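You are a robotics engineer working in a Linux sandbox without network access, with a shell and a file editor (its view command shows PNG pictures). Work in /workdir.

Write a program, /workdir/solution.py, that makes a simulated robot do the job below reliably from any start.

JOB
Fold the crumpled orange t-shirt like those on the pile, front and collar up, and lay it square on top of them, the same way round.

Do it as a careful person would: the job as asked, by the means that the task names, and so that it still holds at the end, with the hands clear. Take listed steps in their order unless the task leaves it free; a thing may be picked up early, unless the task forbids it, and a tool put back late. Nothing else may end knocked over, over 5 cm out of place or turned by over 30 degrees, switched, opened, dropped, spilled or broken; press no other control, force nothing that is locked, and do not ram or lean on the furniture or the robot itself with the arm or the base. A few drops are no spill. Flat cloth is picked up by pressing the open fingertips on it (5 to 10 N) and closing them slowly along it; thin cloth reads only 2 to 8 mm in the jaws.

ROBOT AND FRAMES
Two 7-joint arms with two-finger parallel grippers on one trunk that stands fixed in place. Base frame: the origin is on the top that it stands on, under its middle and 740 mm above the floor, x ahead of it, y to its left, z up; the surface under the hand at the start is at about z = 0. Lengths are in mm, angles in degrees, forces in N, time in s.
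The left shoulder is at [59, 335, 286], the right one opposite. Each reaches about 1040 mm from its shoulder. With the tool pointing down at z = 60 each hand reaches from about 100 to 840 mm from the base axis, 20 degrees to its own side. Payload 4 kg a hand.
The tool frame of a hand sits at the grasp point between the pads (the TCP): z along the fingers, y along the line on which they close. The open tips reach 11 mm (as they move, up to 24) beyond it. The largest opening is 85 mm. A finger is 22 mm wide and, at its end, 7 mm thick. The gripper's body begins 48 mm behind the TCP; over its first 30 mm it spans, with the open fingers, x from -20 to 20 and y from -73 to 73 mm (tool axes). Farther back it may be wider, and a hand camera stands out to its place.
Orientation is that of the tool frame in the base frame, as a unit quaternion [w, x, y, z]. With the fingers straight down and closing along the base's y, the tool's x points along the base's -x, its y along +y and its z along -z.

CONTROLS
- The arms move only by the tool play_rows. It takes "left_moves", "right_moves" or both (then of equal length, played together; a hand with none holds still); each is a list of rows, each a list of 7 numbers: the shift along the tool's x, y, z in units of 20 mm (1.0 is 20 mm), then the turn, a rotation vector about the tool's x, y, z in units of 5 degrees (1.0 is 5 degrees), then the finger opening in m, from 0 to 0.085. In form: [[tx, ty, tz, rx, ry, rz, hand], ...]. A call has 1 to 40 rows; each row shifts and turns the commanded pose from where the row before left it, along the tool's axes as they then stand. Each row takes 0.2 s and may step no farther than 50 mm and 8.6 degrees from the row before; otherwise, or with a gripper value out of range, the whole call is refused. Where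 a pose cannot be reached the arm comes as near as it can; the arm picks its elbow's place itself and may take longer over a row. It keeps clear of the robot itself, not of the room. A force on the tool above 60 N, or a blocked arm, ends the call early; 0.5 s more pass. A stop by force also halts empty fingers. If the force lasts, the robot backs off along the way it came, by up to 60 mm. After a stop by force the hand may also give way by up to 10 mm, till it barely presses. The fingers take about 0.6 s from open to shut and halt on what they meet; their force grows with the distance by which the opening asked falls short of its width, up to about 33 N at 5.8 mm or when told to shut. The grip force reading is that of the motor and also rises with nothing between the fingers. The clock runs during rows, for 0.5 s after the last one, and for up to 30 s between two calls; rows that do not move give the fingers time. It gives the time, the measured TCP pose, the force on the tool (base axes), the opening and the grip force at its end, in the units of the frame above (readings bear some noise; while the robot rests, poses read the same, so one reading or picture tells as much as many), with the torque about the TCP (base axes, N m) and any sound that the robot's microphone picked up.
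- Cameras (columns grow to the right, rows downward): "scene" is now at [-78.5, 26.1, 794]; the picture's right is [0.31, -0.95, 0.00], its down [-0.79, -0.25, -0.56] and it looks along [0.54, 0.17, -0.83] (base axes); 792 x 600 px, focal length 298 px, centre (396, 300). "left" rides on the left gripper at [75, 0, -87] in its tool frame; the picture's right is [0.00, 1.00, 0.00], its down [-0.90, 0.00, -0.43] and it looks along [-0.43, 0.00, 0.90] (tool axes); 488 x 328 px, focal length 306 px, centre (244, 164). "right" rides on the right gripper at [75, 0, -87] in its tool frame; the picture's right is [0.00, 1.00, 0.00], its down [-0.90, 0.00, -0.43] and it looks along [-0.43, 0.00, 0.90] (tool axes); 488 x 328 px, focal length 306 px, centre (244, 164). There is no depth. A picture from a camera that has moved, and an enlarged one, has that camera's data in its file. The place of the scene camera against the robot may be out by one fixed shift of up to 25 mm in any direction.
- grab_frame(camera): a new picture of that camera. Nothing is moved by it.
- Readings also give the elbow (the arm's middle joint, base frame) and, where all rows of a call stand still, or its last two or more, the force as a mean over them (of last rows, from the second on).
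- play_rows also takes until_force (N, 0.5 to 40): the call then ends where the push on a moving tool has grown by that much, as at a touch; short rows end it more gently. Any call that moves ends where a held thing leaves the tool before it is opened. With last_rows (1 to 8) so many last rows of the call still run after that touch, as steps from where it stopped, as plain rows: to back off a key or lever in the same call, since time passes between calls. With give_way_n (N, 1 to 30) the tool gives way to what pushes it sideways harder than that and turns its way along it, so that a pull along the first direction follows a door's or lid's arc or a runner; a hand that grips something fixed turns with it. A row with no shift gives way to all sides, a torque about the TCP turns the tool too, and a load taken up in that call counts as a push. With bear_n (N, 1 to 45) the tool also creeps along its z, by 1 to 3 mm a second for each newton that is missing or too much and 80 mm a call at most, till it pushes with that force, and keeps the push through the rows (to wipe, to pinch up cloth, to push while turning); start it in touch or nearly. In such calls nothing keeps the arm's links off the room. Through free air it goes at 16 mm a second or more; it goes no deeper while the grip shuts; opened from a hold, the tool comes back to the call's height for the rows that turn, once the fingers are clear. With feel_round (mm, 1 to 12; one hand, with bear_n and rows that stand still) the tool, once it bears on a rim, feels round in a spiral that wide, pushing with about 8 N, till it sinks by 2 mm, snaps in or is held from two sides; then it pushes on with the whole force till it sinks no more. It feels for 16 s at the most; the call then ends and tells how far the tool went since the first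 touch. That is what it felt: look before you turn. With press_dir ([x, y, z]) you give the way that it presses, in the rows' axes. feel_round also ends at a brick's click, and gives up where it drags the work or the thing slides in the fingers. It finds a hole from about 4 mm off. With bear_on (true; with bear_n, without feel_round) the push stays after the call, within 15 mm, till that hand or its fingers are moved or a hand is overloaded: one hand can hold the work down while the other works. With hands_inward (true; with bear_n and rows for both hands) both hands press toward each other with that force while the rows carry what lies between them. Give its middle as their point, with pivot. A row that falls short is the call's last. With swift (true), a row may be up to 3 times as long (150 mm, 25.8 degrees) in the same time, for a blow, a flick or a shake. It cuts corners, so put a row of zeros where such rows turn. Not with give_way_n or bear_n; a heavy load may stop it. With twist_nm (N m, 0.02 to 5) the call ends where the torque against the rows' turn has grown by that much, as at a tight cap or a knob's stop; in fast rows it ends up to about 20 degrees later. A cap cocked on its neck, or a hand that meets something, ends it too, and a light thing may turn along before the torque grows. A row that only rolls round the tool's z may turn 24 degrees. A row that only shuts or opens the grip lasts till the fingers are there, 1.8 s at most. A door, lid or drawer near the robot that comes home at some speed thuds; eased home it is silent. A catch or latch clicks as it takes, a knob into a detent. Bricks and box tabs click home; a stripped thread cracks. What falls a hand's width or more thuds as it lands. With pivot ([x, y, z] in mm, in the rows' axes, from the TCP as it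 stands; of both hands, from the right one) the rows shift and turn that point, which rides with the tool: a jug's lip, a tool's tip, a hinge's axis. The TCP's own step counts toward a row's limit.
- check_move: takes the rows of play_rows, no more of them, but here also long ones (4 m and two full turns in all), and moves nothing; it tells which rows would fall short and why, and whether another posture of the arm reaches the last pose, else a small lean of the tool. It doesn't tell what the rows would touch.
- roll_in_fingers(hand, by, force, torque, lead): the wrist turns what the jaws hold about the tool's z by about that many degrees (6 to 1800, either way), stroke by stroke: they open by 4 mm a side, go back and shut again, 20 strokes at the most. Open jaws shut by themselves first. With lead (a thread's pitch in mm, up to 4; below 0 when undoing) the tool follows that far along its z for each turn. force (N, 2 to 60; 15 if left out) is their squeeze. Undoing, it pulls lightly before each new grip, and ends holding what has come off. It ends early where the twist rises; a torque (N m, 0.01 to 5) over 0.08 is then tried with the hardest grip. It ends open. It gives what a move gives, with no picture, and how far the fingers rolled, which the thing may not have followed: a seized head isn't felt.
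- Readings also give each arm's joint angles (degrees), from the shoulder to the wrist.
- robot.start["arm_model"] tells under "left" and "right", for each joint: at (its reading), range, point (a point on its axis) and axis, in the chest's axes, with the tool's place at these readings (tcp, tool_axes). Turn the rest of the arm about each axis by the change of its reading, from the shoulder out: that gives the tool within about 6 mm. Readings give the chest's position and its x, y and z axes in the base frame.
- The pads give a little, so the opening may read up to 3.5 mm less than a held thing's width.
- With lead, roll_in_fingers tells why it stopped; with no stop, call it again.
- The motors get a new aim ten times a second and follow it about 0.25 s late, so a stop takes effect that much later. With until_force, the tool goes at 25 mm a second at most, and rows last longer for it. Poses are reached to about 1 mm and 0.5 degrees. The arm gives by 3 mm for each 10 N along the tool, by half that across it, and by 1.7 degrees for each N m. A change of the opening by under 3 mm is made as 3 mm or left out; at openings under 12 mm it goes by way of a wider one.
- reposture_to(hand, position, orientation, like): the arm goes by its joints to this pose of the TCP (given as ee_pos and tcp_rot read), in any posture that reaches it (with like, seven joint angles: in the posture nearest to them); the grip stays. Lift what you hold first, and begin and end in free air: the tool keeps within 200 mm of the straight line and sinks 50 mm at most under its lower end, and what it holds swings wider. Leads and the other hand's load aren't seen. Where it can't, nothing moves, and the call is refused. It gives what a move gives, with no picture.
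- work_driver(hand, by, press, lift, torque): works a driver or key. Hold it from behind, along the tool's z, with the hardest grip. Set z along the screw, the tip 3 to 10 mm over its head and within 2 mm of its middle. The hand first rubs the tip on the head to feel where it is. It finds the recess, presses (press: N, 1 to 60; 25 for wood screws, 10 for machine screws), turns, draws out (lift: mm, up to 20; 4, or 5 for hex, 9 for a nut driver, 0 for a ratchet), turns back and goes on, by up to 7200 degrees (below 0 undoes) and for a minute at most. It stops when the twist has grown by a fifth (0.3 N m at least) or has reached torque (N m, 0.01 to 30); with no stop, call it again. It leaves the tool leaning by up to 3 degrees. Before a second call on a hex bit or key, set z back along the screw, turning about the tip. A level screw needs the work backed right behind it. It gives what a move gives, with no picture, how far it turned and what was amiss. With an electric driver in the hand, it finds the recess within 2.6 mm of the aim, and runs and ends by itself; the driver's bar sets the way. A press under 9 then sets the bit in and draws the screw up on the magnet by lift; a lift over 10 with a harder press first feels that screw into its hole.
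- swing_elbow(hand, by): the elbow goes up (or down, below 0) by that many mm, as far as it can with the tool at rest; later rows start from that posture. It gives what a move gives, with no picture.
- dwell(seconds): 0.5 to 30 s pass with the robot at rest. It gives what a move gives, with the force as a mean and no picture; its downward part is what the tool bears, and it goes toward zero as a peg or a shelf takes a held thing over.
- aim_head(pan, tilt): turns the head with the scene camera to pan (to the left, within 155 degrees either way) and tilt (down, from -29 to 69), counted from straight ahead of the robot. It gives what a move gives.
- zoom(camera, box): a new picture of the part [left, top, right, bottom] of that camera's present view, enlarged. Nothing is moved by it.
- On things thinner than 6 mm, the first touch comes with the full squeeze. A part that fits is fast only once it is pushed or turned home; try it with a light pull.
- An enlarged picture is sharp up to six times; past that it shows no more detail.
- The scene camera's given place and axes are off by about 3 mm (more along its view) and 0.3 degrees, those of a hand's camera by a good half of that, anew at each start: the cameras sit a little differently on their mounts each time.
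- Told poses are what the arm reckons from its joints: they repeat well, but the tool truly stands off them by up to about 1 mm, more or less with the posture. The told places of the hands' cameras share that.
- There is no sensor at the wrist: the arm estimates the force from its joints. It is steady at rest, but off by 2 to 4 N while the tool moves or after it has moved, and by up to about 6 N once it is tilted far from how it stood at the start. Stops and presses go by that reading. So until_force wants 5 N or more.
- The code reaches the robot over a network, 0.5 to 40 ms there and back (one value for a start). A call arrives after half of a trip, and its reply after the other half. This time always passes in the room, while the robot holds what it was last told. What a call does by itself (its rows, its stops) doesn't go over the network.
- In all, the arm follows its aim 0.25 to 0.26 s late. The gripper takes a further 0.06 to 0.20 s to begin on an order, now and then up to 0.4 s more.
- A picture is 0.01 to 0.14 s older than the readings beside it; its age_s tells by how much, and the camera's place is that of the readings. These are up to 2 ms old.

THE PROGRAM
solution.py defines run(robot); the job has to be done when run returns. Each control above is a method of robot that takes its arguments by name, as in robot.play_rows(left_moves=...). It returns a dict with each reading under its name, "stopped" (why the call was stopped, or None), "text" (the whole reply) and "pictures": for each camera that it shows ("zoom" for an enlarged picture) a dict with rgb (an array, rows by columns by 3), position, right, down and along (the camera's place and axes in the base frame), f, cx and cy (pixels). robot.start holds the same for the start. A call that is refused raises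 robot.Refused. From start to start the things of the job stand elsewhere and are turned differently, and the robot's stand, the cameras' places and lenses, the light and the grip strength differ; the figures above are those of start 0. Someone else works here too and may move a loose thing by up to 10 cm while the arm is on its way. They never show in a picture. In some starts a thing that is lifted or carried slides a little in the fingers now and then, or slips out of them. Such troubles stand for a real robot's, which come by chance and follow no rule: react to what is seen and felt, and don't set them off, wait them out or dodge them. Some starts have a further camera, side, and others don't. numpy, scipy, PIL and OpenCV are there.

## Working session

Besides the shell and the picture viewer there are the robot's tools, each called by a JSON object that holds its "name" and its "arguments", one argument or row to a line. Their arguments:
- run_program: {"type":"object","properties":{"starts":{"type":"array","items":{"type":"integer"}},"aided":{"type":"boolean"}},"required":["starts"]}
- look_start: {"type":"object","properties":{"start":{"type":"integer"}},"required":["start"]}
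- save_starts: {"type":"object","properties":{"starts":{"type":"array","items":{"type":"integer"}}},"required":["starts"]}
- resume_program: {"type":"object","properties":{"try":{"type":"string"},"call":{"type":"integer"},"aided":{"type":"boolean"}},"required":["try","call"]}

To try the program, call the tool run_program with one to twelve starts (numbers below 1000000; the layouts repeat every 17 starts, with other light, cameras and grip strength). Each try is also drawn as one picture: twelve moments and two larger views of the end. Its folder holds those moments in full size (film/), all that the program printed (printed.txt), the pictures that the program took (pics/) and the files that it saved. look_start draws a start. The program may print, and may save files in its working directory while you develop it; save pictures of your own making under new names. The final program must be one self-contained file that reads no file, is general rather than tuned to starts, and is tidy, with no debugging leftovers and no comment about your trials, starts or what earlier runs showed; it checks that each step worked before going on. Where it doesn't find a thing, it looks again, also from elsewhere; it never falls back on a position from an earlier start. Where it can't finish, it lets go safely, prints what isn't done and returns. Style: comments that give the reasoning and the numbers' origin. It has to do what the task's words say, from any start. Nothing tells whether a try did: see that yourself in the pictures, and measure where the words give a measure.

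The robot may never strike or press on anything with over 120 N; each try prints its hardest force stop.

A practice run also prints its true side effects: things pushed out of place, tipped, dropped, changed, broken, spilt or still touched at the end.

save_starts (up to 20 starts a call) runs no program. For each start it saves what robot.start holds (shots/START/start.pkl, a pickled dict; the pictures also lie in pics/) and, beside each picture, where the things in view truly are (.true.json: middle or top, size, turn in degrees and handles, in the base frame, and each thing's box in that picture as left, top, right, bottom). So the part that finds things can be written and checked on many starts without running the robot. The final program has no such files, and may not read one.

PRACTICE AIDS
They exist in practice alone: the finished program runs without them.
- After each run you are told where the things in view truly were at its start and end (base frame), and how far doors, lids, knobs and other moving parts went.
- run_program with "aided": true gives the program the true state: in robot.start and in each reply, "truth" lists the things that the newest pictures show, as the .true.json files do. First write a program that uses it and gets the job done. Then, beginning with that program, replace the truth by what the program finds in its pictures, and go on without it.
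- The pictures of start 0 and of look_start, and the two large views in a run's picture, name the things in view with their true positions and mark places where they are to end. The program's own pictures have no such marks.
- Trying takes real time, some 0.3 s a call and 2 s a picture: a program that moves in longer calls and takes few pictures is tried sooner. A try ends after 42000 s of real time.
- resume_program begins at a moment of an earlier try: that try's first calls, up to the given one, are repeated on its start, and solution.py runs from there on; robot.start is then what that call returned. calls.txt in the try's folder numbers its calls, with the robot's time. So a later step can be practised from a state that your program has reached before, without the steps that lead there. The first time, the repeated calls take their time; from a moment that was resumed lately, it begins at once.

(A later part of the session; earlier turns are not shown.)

```bash
cd /workdir/dev; cat src/i_job.py
```

```text
# --------------------------------------------------------------------- job
BULGE = 15         # the folded shirt is widest at this height, half its thickness
STEPS = 110        # a shirt takes about ten steps; the rest leaves room to start over several times


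class Job:
    """Looks at the shirt, does the step that its state calls for, and looks again."""

    def __init__(self, robot):
        self.hands, self.chance = Hands(robot), np.random.default_rng(0)
        self.room = self.pile = self.layout = None
        self.expected = None            # points that the shirt should now cover
        self.done = ['drop']            # the strokes since it was last a heap
        self.frame = None               # the frame in which the last one ended
        self.misses = 0                 # steps in a row that went wrong
        self.home = None                # the pile's place, if the hands have slid it from there

    def survey(self):
        views = self.hands.sweep()
        self.room = self.hands.room = Room(views)
        self.hands.arms.walls = self.room.walls
        shirt, outline = Shirt(views, self.room, 20), self.room.pile_outline()
        if not shirt.found or outline is None:
            raise Trouble('the shirt or the pile was not found')
        self.expected = shirt.outline[::20]
        top = self.hands.height_at(rectangle(outline, 0)[0][:2])
        if top < 10:
            raise Trouble('the pile is not where it was seen')
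        self.pile = self.find_pile(outline, top)
        self.layout = Layout(self.room, self.pile)

    def find_pile(self, outline, top):
        """Measure the pile near an outline; look wider if it is not all there."""
        for scale in (1.3, 2.2, 3):
            middle = outline.mean(0)
            view = self.hands.view(self.hands.look_at(at(middle + scale * (border(outline, 60) - middle), top))[0])
            pile = self.room.measure_pile(view, outline, top)
            if pile and (not self.pile or abs(pile.size - self.pile.size).max() < 15):
                self.room.note([view])
                return pile
        raise Trouble('the pile was not found')

    def do(self, name, shirt, options, shape, limit=2 * LIMIT, **how):
        """Do the easiest of some strokes, each given with the frame in which it leaves that shape; False if none will do."""
        found = self.hands.easiest([stroke for stroke, _ in options], limit)
        if not found:
            return False
        stroke, frame = found[1], options[found[0]][1]
        self.expected = shirt.outline[::20]
        self.hands.pinch(shirt, stroke, name == 'heap')
        # Should the cloth slip from here on, it lies anyhow between the two places.
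        self.expected = np.r_[self.expected, to_world(frame, shape)]
        self.done = ['drop'] if name == 'heap' else self.done + ['drop']
        self.hands.lead(stroke, **how)
        self.done[-1], self.frame, self.expected = name, frame, to_world(frame, shape)
        return True

    # Unfolding.  Whatever point a shirt hangs from, its lowest point is a sleeve or a hem corner.  Hung from that,
    # the lowest is the one diagonally opposite.  Held by these two, it shows a third; held by two neighbours,
    # it falls open.

    def drag(self, name, shirt, grips):
        options = [(joined({h: [g]}, put(frame, drag(h))), frame) for g in grips for h, frame in self.layout.drags.items()]
        return self.do(name, shirt, options, DRAGGED, step=42, hang=1)

    def drag_heap(self, shirt):
        spots = grid(*[range(-250, 251, 25)] * 2) + shirt.outline.mean(0)
        spots = self.chance.permutation(spots[look_up(shirt.depth, spots) > min(30, shirt.depth.max() / 3)])[:12]
        heights = 12 + self.pile.top * look_up(filled(self.pile.outline()), spots)
        return self.drag('heap', shirt, [pose(spot, z, a + 90, 2 * unit(a), 60) for spot, z in zip(spots, heights) for a in (0, 90)])

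    def drag_tip(self, shirt):
        if self.done[-1] != 'heap':
            return False
        tip = shirt.farthest(self.frame[:2])
        return self.drag('tip', shirt, [grip(tip, shirt.inward(tip) + turn) for turn in (0, -25, 25)])

    def spread(self, shirt):
        if self.done[-1] == 'tip':
            trailing = shirt.farthest(self.frame[:2])
            tips, span = (trailing, shirt.farthest(trailing)), 380      # slack, so that the free tips hang out
        elif self.done[-1] in ('spread', 'hem') and self.done.count('spread') < 6:
            tips, span = shirt.neighbours(self.frame), CUFFS
        elif self.done[-1] == 'askew' and self.done.count('askew') < 3:
            tips, span = [shirt.cuff(self.frame, side) for side in (1, -1)], CUFFS
        else:
            return False
        frame = self.layout.spread
        lay = put(frame, spread(self.layout.spread_side, span))
        options = [(joined({h: [grip(tip, shirt.inward(tip) + turn)] for h, tip, turn in zip(hands, tips, turns)}, lay), frame)
                   for hands in (HANDS, HANDS[::-1]) for turns in grid(*[(0, -25, 25)] * 2)]
        return self.do('spread', shirt, options, SPREAD, step=32, hang=1, span=span)

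    # Laying it flat and face down.  Which face a lay by the hem leaves up depends on which corner the left hand
    # takes.  If the arms would have to cross for that, a second lay turns the shirt over.

    def lay_by_hem(self, shirt, frame, half, side, limit):
        edges = [-shirt.edge(frame, 1, -1, s * (half - 10)) for _, s in pair(side)]
        stroke = joined(put(frame, take_hem(side, half, edges)), put(self.layout.flat, lay_by_hem(-self.layout.side)))
        return self.do('hem', shirt, [(stroke, self.layout.flat)], FLAT, limit, step=30, hang=1, span=2 * HEM - 24)

    def flatten(self, shirt):
        """If the hem lies open, bring the shirt nearer to lying flat and face down; once it does, begin to fold."""
        hem = shirt.hem()
        if self.done[-1] == 'hem':
            # Held by its true corners, the shirt fits its outline to 4 to 14 mm.  At over 60 it was no hem at all.
            frame, misfit = shirt.fit(BODY, self.frame)
            if misfit > 60:
                return False
            last = self.done[-3:] == ['hem'] * 3
            true = misfit < 17 and not shirt.askew(frame)
            smooth = misfit < 14 if last else misfit < 12 and not shirt.droops(frame)
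            if true and smooth and not shirt.shows_print and self.fold_side(shirt, frame, 1, self.pile.body[0] / 2):
                return True
            if last or not true or not hem:
                self.done[-1], self.frame = 'askew', frame
        if not hem or self.done[-1] in ('askew', 'heap'):
            return False
        corner = self.layout.side if shirt.shows_print else -self.layout.side
        return any(self.lay_by_hem(shirt, *hem, side, limit) for limit in (LIMIT, 2 * LIMIT) for side in (corner, -corner))

    # Folding and stacking.

    def fold_side(self, shirt, frame, side, half_width):
        options = [(put(frame, fold_side(shirt.side_grips(frame, side, h), side, half_width, 8)), frame) for h in HANDS]
        return self.do('side', shirt, options, FLAT, step=25, opening=32, wipe=6)

    def halve(self, shirt, frame, size):
        """Fold the strip in half, after drawing it nearer if that makes the rest easier."""
        side, frame = -self.layout.side, moved(frame, 0, -size[1] / 2)
        distance = min(TOWS, key=lambda d: self.layout.finishing(frame, d))
        if distance and self.done[-2:] != ['tow'] * 2:
            stroke = put(frame, tow(side, size[0] / 2 - 20, distance))
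            return self.do('tow', shirt, [(stroke, moved(frame, 0, -distance))], STRIP, step=25)
        # The shoulders slope back to the side folds, so the fingers keep well inside of these;
        # but hands that are less than 130 mm apart have to lean away from each other.
        edges = {s: shirt.edge(frame, 0, s, size[1] - THICK + SPARE) for s in (1, -1)}
        xs = {s: s * np.clip(65, edge - 25, edge - 18) for s, edge in edges.items()}
        spots = {s: (x, shirt.edge(frame, 1, 1, x)) for s, x in xs.items()}
        return self.do('half', shirt, [(put(frame, fold_in_half(side, spots)), frame)], PACKET, step=32, wipe=THICK - SPARE - 4)

    def slide_pile(self, shift):
        pile = self.pile
        self.home = pile.frame[:2] if self.home is None else self.home
        self.hands.push(pile, shift)
        pile.frame = moved(pile.frame, *shift)
        self.pile = self.find_pile(pile.outline(), pile.top)

    def way_home(self):
        """The slide along one of its axes that takes the pile back to its place; none if it is within 36 mm of that.

        It stops 15 mm short, or the shirt on top might come to rest against what stood close by.
        """
        back = np.zeros(2) if self.home is None else to_local(self.pile.frame, self.home)
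        return (back - 15 * np.sign(back)) * (abs(back) == abs(back).max()) * (length(back) > 36)

    def stack(self, shirt, frame, size):
        side, half_span = self.layout.side, size[0] / 2 - 22
        self.pile = self.find_pile(self.pile.outline(), self.pile.top)
        shift = self.layout.pile_place(self.pile, side)[1]
        if shift.any():
            self.slide_pile(shift)
        stroke = joined(put(frame, take_packet(side, half_span, size[1])),
                        put(self.pile.frame, lay_packet(side, half_span, size[1], self.pile.top)))
        return self.do('stack', shirt, [(stroke, self.pile.frame)], self.pile.local(60), step=22, hang=3, opening=32, wipe=22)

    def fold(self, shirt):
        """Do the next fold if the shirt lies as the last one should have left it."""
        if self.done[-1] not in ('side', 'tow', 'half'):
            return False
        width, long = self.pile.body
        frame, size, stray = shirt.squared(self.frame[2])
        if stray < 20 and abs(size[0] - width) < 20:
            if self.done[-1] == 'half':
                frame = moved(frame, 0, 0, 180)
                return shirt.faces_up(frame) and abs(size[1] - long) < 18 and self.stack(shirt, frame, size)
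            return abs(size[1] - NECK[1]) < 24 and self.halve(shirt, frame, size)
        frame, misfit = shirt.fit(BODY[BODY[:, 0] < 60], self.frame)
        off = np.array([shirt.edge(frame, 0, 1, y) for y in range(30, 370, 30)]) - width / 2
        # The second fold makes up half of the first one's error: both the width and the collar's place count.
        return misfit < 16 and abs(off).max() < 18 and self.fold_side(shirt, frame, -1, width / 2 - np.median(off) / 2)

    def neat(self, shirt):
        """Whether the shirt lies square on the pile, the right way round, with print and collar in the middle.

        The job allows 25 mm in size and at the edges; 3 of these are kept back for the error of measuring.
        """
        pile = self.pile
        frame, size, stray = shirt.squared(pile.frame[2])
        outline = to_local(pile.frame, shirt.core())
        errors = (*(outline.max(0) - pile.size / 2), *(outline.min(0) + pile.size / 2), shirt.collar(frame),
                  *(rectangle(outline, 0)[1] - pile.size), *(size + (0, POINTS) - pile.size))
        beside = self.room.foreign(shirt.views[:1], pile.top)[0] & (shirt.depth > -60)
        return (shirt.faces_up(frame) and np.abs(errors).max() < 22 and stray < 15
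                and abs(frame[2] - pile.frame[2]) < 7 and not beside.any())

    def step(self):
        """One look and one stroke; tells whether the job is done."""
        if not self.layout:
            self.survey()
        last, pile = self.done[-1], self.pile
        on_pile = last in ('stack', 'slide')
        shirt = self.hands.find_shirt(self.expected, pile.top + BULGE if on_pile else BULGE if last == 'half' else 4)
        if on_pile:
            frame, _, stray = shirt.squared(pile.frame[2])
            if last == 'slide':                    # the shirt hides the pile, but shows how far that went
                pile.frame = pile.frame + frame - self.frame
            self.frame = frame
            if self.neat(shirt) if last == 'stack' else shirt.shows_print and stray < 25:
                back = self.way_home()
                if back.any():
                    self.done[-1], self.expected = 'slide', to_world(moved(pile.frame, *back), pile.local(60))
                    self.hands.push(pile, back)
                return not back.any()
        if self.layout.outdated():
            with suppress(Trouble):                # the shirt may hide part of it
                self.pile = self.find_pile(pile.outline(), pile.top)
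            self.layout = Layout(self.room, self.pile)
        actions = self.fold, self.flatten, self.spread, self.drag_tip, self.drag_heap
        if not any(action(shirt) for action in actions[-1 if self.misses > 2 else 0:]):
            raise Trouble('the shirt lies out of reach')
        return False

    def recover(self):
        """After trouble: a shirt that still hangs from one hand is drawn down onto the table; then all is let go."""
        held = self.hands.held()
        if len(held) == 1 and self.hands.arms.pose[held[0]][2] > CLEAR:
            frame = self.layout.drags[held[0]]
            self.expected = np.r_[self.expected, to_world(frame, DRAGGED)]
            with suppress(Trouble):                # failing that, it is set down where it is
                self.hands.lead_alone(held[0], put(frame, drag(held[0])))
                self.done, self.frame, self.expected = ['heap'], frame, to_world(frame, DRAGGED)
        self.hands.let_go()

    def give_up(self):
        if self.done[-1] != 'slide':
            print('Not done: the shirt does not lie folded and square on the pile.')
            try:
                if self.way_home().any():
                    self.slide_pile(self.way_home())
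            except Trouble as trouble:
                print('While sliding the pile back:', trouble)
                self.hands.let_go()
        if self.way_home().any():
            print('Not done: the pile is not back in its place.')


def run(robot):
    job = Job(robot)
    for _ in range(STEPS):
        try:
            if job.step():
                return
            job.misses = 0
        except Trouble as trouble:
            print('Trying again:', trouble)
            job.misses += 1
            job.recover()
        if job.misses > 8:
            break
    job.give_up()
```

```bash
cd /workdir/dev; cat src/a_geom.py src/b_arm.py src/c_robot.py
```

```text
"""Fold a crumpled t-shirt with two arms and lay it square on its pile.

Lengths are in mm and angles in degrees, in the robot's base frame.
"""
from contextlib import suppress
from itertools import product

import cv2
import numpy as np
from scipy import ndimage
from scipy.spatial.transform import Rotation

HANDS = ('left', 'right')
OTHER = {'left': 'right', 'right': 'left'}


class Trouble(Exception):
    """A step did not work; the caller lets go, looks again and starts over."""


# ---------------------------------------------------------------- geometry
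# A frame is (x, y, turn) on the table.  A pose is seven numbers: the point
# between the fingertips (3), the bearing in which the hand camera stands out,
# the tilt of the fingers from straight down (a vector, 2) and the opening.

def unit(angle):
    return np.stack([np.cos(np.radians(angle)), np.sin(np.radians(angle))], -1)


def bearing(v):
    return np.degrees(np.arctan2(v[..., 1], v[..., 0]))


def wrap(angle, period=360):
    return (angle + period / 2) % period - period / 2


def length(v):
    return np.sqrt(dot(v, v))


def dot(a, b):
    return np.einsum('...i,...i->...', a, b)


def at(xy, z):
    xy = np.asarray(xy, float)
    return np.concatenate([xy, np.broadcast_to(z, xy.shape[:-1])[..., None]], -1)


def turned(v, angle):
    v, (c, s) = np.asarray(v, float), np.moveaxis(unit(angle), -1, 0)
    return np.stack([c * v[..., 0] - s * v[..., 1], s * v[..., 0] + c * v[..., 1]], -1)


def to_world(frame, xy):
    return frame[..., :2] + turned(xy, frame[..., 2])


def to_local(frame, xy):
    return turned(xy - frame[..., :2], -frame[..., 2])


def pose(xy, z, camera, tilt=(0, 0), opening=0):
    return np.array([*xy, z, camera, *tilt, opening], float)


def placed(frame, local):
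    """Poses given in a frame, as poses in the base frame."""
    xy = to_world(frame, local[..., :2])
    out = np.array(np.broadcast_to(local, xy.shape[:-1] + (7,)))
    out[..., :2], out[..., 4:6] = xy, turned(local[..., 4:6], frame[..., 2])
    out[..., 3] += frame[..., 2]
    return out


def changed(old, shift=(0, 0), z=None, opening=None):
    new = old.copy()
    new[:2] += shift
    new[2] = old[2] if z is None else z
    new[6] = old[6] if opening is None else opening
    return new


def grid(*axes):
    return np.stack(np.meshgrid(*axes, indexing='ij'), -1).reshape(-1, len(axes)).astype(float)


def border(corners, step):
    """Points along a closed polygon, at most `step` apart."""
    corners = np.asarray(corners, float)
    return np.concatenate([np.linspace(a, b, int(length(b - a) // step) + 1, endpoint=False)
                           for a, b in zip(corners, np.roll(corners, -1, 0))])


def box(half_x, y0, y1):
    return np.array([(-half_x, y0), (half_x, y0), (half_x, y1), (-half_x, y1)], float)


# --------------------------------------------------------------- arm model
# Shoulders and link lengths are those of the robot's arm model.  Each arm is
# kept in an upright plane, elbow up, and is wrapped in balls for clearance.
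SHOULDER = {'left': np.array([60., 330, 286]), 'right': np.array([60., -330, 286])}
SENSE = {'left': -1, 'right': 1}       # the left arm's joints turn the other way round
UPPER_ARM, FOREARM, WRIST_TO_TCP = 421, 314, 310
CAMERA_AT = np.array([75., 0, -87])
BALLS = np.array([50, 50, 50, 48, 48, 48, 46, 45, 40, 26, 26, 28, 28, 18, 18], float)
STRAY = np.array([7, 14, 20, 14, 7] + [0] * 10)    # the elbow does not quite keep to that plane
ELBOW, WRIST, FINGERS = 2, 5, 13       # the numbers of their balls
POSTS = ((60, 330, 50, 330), (60, -330, 50, 330), (0, 0, 42, 200), (-40, 0, 40, 900))  # x, y, radius, top
SHELF_HEIGHT, SHELF_DEPTH = 775, 195   # room left for what hangs on a wall above the work
LIMIT = 9                      # each term of the strain reaches this at its hard limit


def tip_length(opening):
    """The fingertips swing forward as they close: 11 mm past the TCP open, 24 mm shut."""
    return np.interp(opening, [20, 40, 60, 85], [24, 22.8, 19, 11])


def tool_axes(poses):
    tilt = np.radians(poses[..., 4:6])
    size = length(tilt)
    z = at(tilt * np.sinc(size / np.pi)[..., None], -np.cos(size))
    level = at(unit(poses[..., 3]), 0)
    x = level - (dot(level, z) / (1 + np.cos(size)))[..., None] * (z - [0, 0, 1])
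    return x, np.cross(z, x), z


def tool_frame(poses):
    """TCP and rotation matrix of poses."""
    x, y, z = tool_axes(poses)
    return poses[..., :3] - tip_length(poses[..., 6:]) * z, np.stack([x, y, z], -1)


def heading(hand, point):
    return bearing(point[..., :2] - SHOULDER[hand][:2])


def roll_of(hand, poses):
    """The camera's bearing, counted from the arm's heading.  The wrist's stop lies at about half a turn."""
    return poses[..., 3] - heading(hand, poses)


def around(hand, angle, radius):
    return SHOULDER[hand][:2] + unit(angle) * np.asarray(radius)[..., None]


def excess(value, easy, hard):
    """0 up to the easy value, LIMIT at the hard one, and steep beyond that."""
    share = np.maximum((value - easy) / (hard - easy), 0)
    return LIMIT * (share ** 2 + 10 * np.maximum(share - 1, 0))


def posture(hand, poses):
    """Balls round the arm, strain on its joints, and the direction of its forearm with its three bends."""
    x, y, z = tool_axes(poses)
    tcp = poses[..., :3] - tip_length(poses[..., 6:]) * z
    wrist = tcp - WRIST_TO_TCP * z
    line = wrist - SHOULDER[hand]
    reach, radius = length(line), length(line[..., :2]) + 1e-6
    cosine = (UPPER_ARM ** 2 + reach ** 2 - FOREARM ** 2) / (2 * UPPER_ARM * reach)
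    rise = np.arctan2(line[..., 2], radius) + np.arccos(np.clip(cosine, -1, 1))
    upper = at(line[..., :2] * (np.cos(rise) / radius)[..., None], np.sin(rise))
    elbow = SHOULDER[hand] + UPPER_ARM * upper
    fore = (wrist - elbow) / length(wrist - elbow)[..., None]
    bends = np.degrees([np.pi / 2 - rise, np.arccos(np.clip(dot(upper, fore), -1, 1)),
                        np.arccos(np.clip(dot(fore, z), -1, 1))])
    roll = np.degrees(np.arctan2(dot(fore, y), dot(fore, x)))
    # The joint ranges allow a reach of 243 to 735, a wrist bend of 117 and a
    # roll of 175.  A straight wrist, or one above the shoulder, is singular, and
    # an upper arm that leans back does not follow when the hand swings round.
    strain = (excess(reach, 700, 730) + excess(reach, 292, 258) + excess(radius, 140, 70) + excess(bends[0], 10, -15)
              + excess(bends[2], 102, 115) + excess(bends[2], 25, 0) + excess(abs(roll), 150, 175)
              + excess(z[..., 2] - fore[..., 2], -.1, .3))
    knuckle, finger = (18 + poses[..., 6:] / 3) * y, (8 + poses[..., 6:] / 2) * y
    balls = np.stack([elbow - 280 * upper, elbow - 140 * upper, elbow, elbow + 105 * fore, elbow + 210 * fore, wrist,
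                      tcp - 225 * z, tcp - 150 * z, tcp - 95 * z, tcp - 50 * z + knuckle, tcp - 50 * z - knuckle,
                      tcp - 100 * z + 72 * x + 22 * y, tcp - 100 * z + 72 * x - 22 * y, tcp + finger, tcp - finger], -2)
    return balls, strain, (fore, bends)


def joint_angles(hand, goal):
    """The seven joints' angles at a pose, with the arm in its upright plane."""
    balls, _, (fore, (shoulder, elbow, wrist)) = posture(hand, goal)
    x, y, z = tool_axes(goal)
    turn, sign = heading(hand, balls[WRIST]), SENSE[hand]
    normal = at(unit(turn + 90), 0)
    twist, roll = np.degrees(np.arctan2([z @ normal, fore @ y], [z @ np.cross(normal, fore), fore @ x]))
    return np.array([sign * turn, shoulder, 0, elbow, -sign * twist, wrist, sign * roll])


def strain_of(hand, poses, walls):
    """Balls and strain of poses, counting the walls, the table and the robot's own posts."""
    balls, strain, _ = posture(hand, poses)
    height = balls[..., 2]
    gap = height - BALLS + 15                       # the table is the best known of them
    gap[..., FINGERS:] = np.inf                     # and the fingers are meant to touch it
    for normal, offset in walls:
        to_wall = offset - balls[..., :2] @ normal - BALLS - STRAY
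        to_shelf = np.maximum(to_wall - SHELF_DEPTH, SHELF_HEIGHT - height - BALLS) + 20
        gap = np.minimum(gap, np.minimum(to_wall, to_shelf))
    for x, y, radius, top in POSTS:
        first = WRIST + 1 if y == SHOULDER[hand][1] else 0
        to_post = length(at(balls[..., :2] - (x, y), np.maximum(height - top, 0))) - BALLS - radius
        gap[..., first:] = np.minimum(gap, to_post)[..., first:]
    return balls, strain + excess(gap.min(-1), 50, 5)


def crowding(balls, others):
    """Strain from the nearness of the two arms."""
    balls, others, radii = (part.astype(np.float32) for part in (balls, others, BALLS + STRAY))
    square = (dot(balls, balls)[..., :, None] + dot(others, others)[..., None, :]
              - 2 * balls @ np.swapaxes(others, -1, -2))
    gap = np.sqrt(np.maximum(square, 0)) - (radii[:, None] + radii)
    return excess(gap.reshape(*gap.shape[:-2], -1).min(-1), 45, 5)


def with_tilts(poses, tilts):
    out = np.array(np.broadcast_to(poses[..., None, :], poses.shape[:-1] + (tilts.shape[-2], 7)))
    out[..., 4:6] += tilts
    return out


def eased(hand, poses, walls, keep, over=None):
    """Each pose with the `keep` extra tilts that suit the arm best; their balls and their strain.

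    Fingers that are to pinch come down from the poses `over` these.  They may tip
    only about the line on which they close, so that both still meet the table.
    """
    if over is not None:
        amounts = np.array([0, 7, -7, 14, -14, 22, -22])
        tilts, price = amounts[:, None] * unit(poses[..., 3:4]), (amounts / 14) ** 2
    else:
        amounts = np.array([(0, 0), (15, 0), (30, 0), (45, 0), (58, 0), (-15, 0), (-30, 0),
                            (0, 18), (0, -18), (30, 25), (30, -25)])
        tilts, price = turned(amounts, heading(hand, poses)[..., None]), (length(amounts) / 40) ** 2
    options = with_tilts(poses, tilts)
    balls, strain = strain_of(hand, options, walls)
    if over is not None:
        strain = np.maximum(strain, strain_of(hand, with_tilts(over, tilts), walls)[1])
    best = (*np.indices(strain.shape[:-1] + (keep,))[:-1], np.argsort(strain + price)[..., :keep])
    return options[best], balls[best], (strain + price)[best]


TILTS = np.array(sorted((t for t in grid(*[np.arange(-64, 65, 8)] * 2) if length(t) < 66), key=length))
TILT_CHANGE = (length(TILTS[:, None] - TILTS) / 16) ** 2


def relieved(tracks, walls, still, exact):
    """Tilt the hands along their tracks so that the arms reach and keep clear.

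    The tilts are chosen for a whole track at once (dynamic programming), one arm
    after the other.  Returns the tracks and the worst strain left on them.
    """
    tracks, moving = dict(tracks), [h for h in HANDS if h not in still]
    options = {h: with_tilts(tracks[h], TILTS) for h in moving}
    fits = {h: strain_of(h, options[h], walls) for h in moving}
    for turn, hand in enumerate(moving + moving[:-1]):
        balls, strain = fits[hand]
        if turn or len(moving) == 1:
            strain = strain + crowding(balls, posture(OTHER[hand], tracks[OTHER[hand]])[0][:, None])
        cost = strain + (length(TILTS) / 40) ** 2
        cost[0, 1:] = 1e9
        cost[-1, 1:] += 1e9 * exact
        total, came = cost[0], []
        for row in cost[1:]:
            through = total + TILT_CHANGE
            came.append(through.argmin(1))
            total = through.min(1) + row
        choice = [total.argmin()]
        for back in came[::-1]:
            choice.insert(0, back[choice[0]])
        tilt = TILTS[choice]
        tilt[1:-1] = (tilt[:-2] + 2 * tilt[1:-1] + tilt[2:]) / 4
        tracks[hand] = options[hand][:, 0].copy()
        tracks[hand][:, 4:6] += tilt
    fits = {h: strain_of(h, tracks[h], walls) for h in HANDS}
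    strain = np.maximum(np.max([fits[h][1] for h in moving], 0), crowding(fits['left'][0], fits['right'][0]))
    return tracks, strain[1:].max() - max(strain[0] - LIMIT / 2, 0)   # a way out of a tight spot is allowed


def paced(tracks, step, turn=8.):
    """Resample both tracks so that no row shifts by more than `step` or turns by more than `turn`."""
    effort = 1e-6
    for track in tracks.values():
        tcp, axes = tool_frame(track)
        angle = np.degrees(Rotation.from_matrix(np.swapaxes(axes[:-1], 1, 2) @ axes[1:]).magnitude())
        effort = np.maximum(effort, np.maximum(length(np.diff(tcp, axis=0)) / step, angle / turn))
    clock = np.r_[0, np.cumsum(effort)]
    times = np.linspace(0, clock[-1], int(clock[-1]) + 2)
    return {h: np.stack([np.interp(times, clock, column) for column in track.T], 1) for h, track in tracks.items()}


# ------------------------------------------------------------------ motion
CLEAR = 95        # fingertip height for travel: above the pile, the heap and a low basket
OPEN = 85


def lookout(hand, angle, radius, z, lean):
    """An open hand that points and looks away from its shoulder."""
    return pose(around(hand, angle, radius), z, angle, unit(angle) * lean, OPEN)


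AT_REST = {hand: lookout(hand, 0, 390, 250, 0) for hand in HANDS}     # far from each other and from any joint's limit


class Arms:
    """Moves the two hands through poses and checks that they got there."""

    def __init__(self, robot):
        self.robot, self.walls, self.pose = robot, [], {}
        self.reading = robot.start
        for hand in HANDS:
            opening = self.reading[hand + '_opening']
            self.pose[hand] = pose((0, 0), 0, 0, opening=min(opening, OPEN) if opening > 15 else 0)
        self.take(robot.start)

    def measured(self, hand):
        w, x, y, z = self.reading[hand + '_tcp_rot']
        return np.array(self.reading[hand + '_ee_pos'], float), Rotation.from_quat([x, y, z, w]).as_matrix()

    def take(self, reply):
        """Note a reply; the poses then are the measured ones."""
        self.reading = reply
        for hand in HANDS:
            tcp, axes = self.measured(hand)
            x, z, opening = axes[:, 0], axes[:, 2], self.pose[hand][6]
            level = x + x[2] / (1 - z[2]) * (z - [0, 0, 1])
            tip = tcp + tip_length(opening) * z
            camera = heading(hand, tip) + SENSE[hand] * reply[hand + '_joint angles'][6]     # tells which way the wrist has rolled
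            camera += wrap(bearing(level) - camera)
            tilt = unit(bearing(z)) * np.degrees(np.arccos(min(-z[2], 1)))
            self.pose[hand] = pose(tip[:2], tip[2], camera, tilt, opening)

    def play(self, tracks, leeway=15, **options):
        """Play poses, one to a row.  With options, tell whether they ended the move; without, the hands must arrive."""
        for first in range(0, len(next(iter(tracks.values()))), 40):
            moves = {}
            for hand, track in tracks.items():
                track = np.array(track[first:first + 40])
                tcp, axes = (np.concatenate([[now], rest]) for now, rest in zip(self.measured(hand), tool_frame(track)))
                back = np.swapaxes(axes[:-1], 1, 2)
                shift = (back @ np.diff(tcp, axis=0)[..., None])[..., 0]
                turn = Rotation.from_matrix(back @ axes[1:]).as_rotvec(degrees=True)
                moves[hand + '_moves'] = np.c_[shift / 20, turn / 5, np.clip(track[:, 6], 0, OPEN) / 1000].tolist()
                self.pose[hand] = track[-1]
            aims = dict(self.pose)
            try:
                self.take(self.robot.play_rows(**moves, **options))
            except self.robot.Refused as refusal:
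                self.take(self.reading)
                raise Trouble(f'a move was refused: {refusal}')
            if options:
                return bool(self.reading['stopped'])
            if self.reading['stopped'] or any(length(aims[h][:3] - self.pose[h][:3]) > leeway for h in tracks):
                raise Trouble(f"a move ended early: {self.reading['stopped'] or 'a hand fell short'}")

    def plan(self, ways, step, exact=False):
        """Rows through the given poses, and their worst strain."""
        count = len(next(iter(ways.values())))
        tracks = {h: np.array([self.pose[h], *ways.get(h, [self.pose[h]] * count)]) for h in HANDS}
        for track in tracks.values():
            track[:, 3] = np.unwrap(track[:, 3], period=360)
        tracks, strain = relieved(paced(tracks, 45, 12), self.walls, [h for h in HANDS if h not in ways], exact)
        return {h: track[1:] for h, track in paced(tracks, step).items() if h in ways}, strain

    def move(self, ways, step=46, **options):
        """Go through poses; the openings change evenly on the way."""
        tracks, strain = self.plan(ways, step)
        if strain > 2 * LIMIT:
            raise Trouble('the arms cannot follow a move')
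        return self.play(tracks, **options)

    def swing(self, hand, goal, pull=0):
        """A way for an empty hand: up and round its own shoulder, drawn in by the share `pull` on the way."""
        start = changed(self.pose[hand], z=max(self.pose[hand][2], CLEAR - 5))
        share = np.linspace(0, 1, 7)
        course = np.array([heading(hand, p) for p in (start, goal)])
        radius = np.array([length(p[:2] - SHOULDER[hand][:2]) for p in (start, goal)])
        way = np.linspace(start, goal, 7)
        angle = np.interp(share, (0, 1), course)
        way[:, :2] = around(hand, angle, np.interp(share, (0, 1), radius) * (1 - pull * np.sin(np.pi * share)))
        way[:, 3] = angle + np.interp(share, (0, 1), (roll_of(hand, start), wrap(roll_of(hand, goal))))
        way[:, 2] += 250 * max(pull, 0) * np.sin(np.pi * share)
        return list(way)

    def travel(self, goals, detour=True):
        """Bring empty hands to poses, if need be one after the other or by a detour."""
        self.level_elbows(self.pose, AT_REST)
        best = None
        for pull, first in [(p, f) for f in (None, *goals) for p in (0, .25, -.2)]:
            ways = {h: self.swing(h, goal, pull) for h, goal in goals.items()}
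            if first:
                ways = {h: way + way[-1:] * 7 if h == first else way[:1] * 7 + way for h, way in ways.items()}
            tracks, strain = self.plan(ways, 46, exact=True)
            if best is None or strain < best[1] - 1:
                best = tracks, strain
            if strain < LIMIT / 2:
                break
        if best[1] > LIMIT and detour:
            self.travel(AT_REST, False)
            return self.travel(goals, False)
        if best[1] > 2 * LIMIT:
            raise Trouble('no free way for the hands')
        count = len(next(iter(best[0].values())))
        for rows in np.array_split(np.arange(count), count // 18 + 1):
            self.play({h: track[rows] for h, track in best[0].items()})
            self.level_elbows(self.pose)

    def straighten(self, hand, goal):
        """Go to a pose by the joints, ending with the arm in its upright plane."""
        tcp, axes = tool_frame(changed(goal, opening=self.pose[hand][6]))
        x, y, z, w = Rotation.from_matrix(axes).as_quat()
        try:
            self.take(self.robot.reposture_to(hand=hand, position=tcp.tolist(), orientation=np.array([w, x, y, z]).tolist(),
                                              like=joint_angles(hand, goal).tolist()))
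        except self.robot.Refused as refusal:
            raise Trouble(f'an arm could not be straightened: {refusal}')

    def level_elbows(self, *places):
        """An elbow lags whenever its hand swings round, and the lags would add up.

        It is brought back into its plane at the first of these places where that works.
        """
        for place, hand in ((place, hand) for place in places for hand in HANDS):
            off = length(self.reading[hand + '_elbow'] - posture(hand, self.pose[hand])[0][ELBOW])
            if off > 40 or abs(self.reading[hand + '_joint angles'][2]) > 35:
                with suppress(Trouble):            # too near the other arm: it is done at the next stop
                    self.straighten(hand, place[hand])

    def holds(self, hand):
        """Shut and empty, the jaws read 0; the thinnest tuft of cloth keeps them 0.3 mm apart."""
        return self.reading[hand + '_opening'] > .15
```

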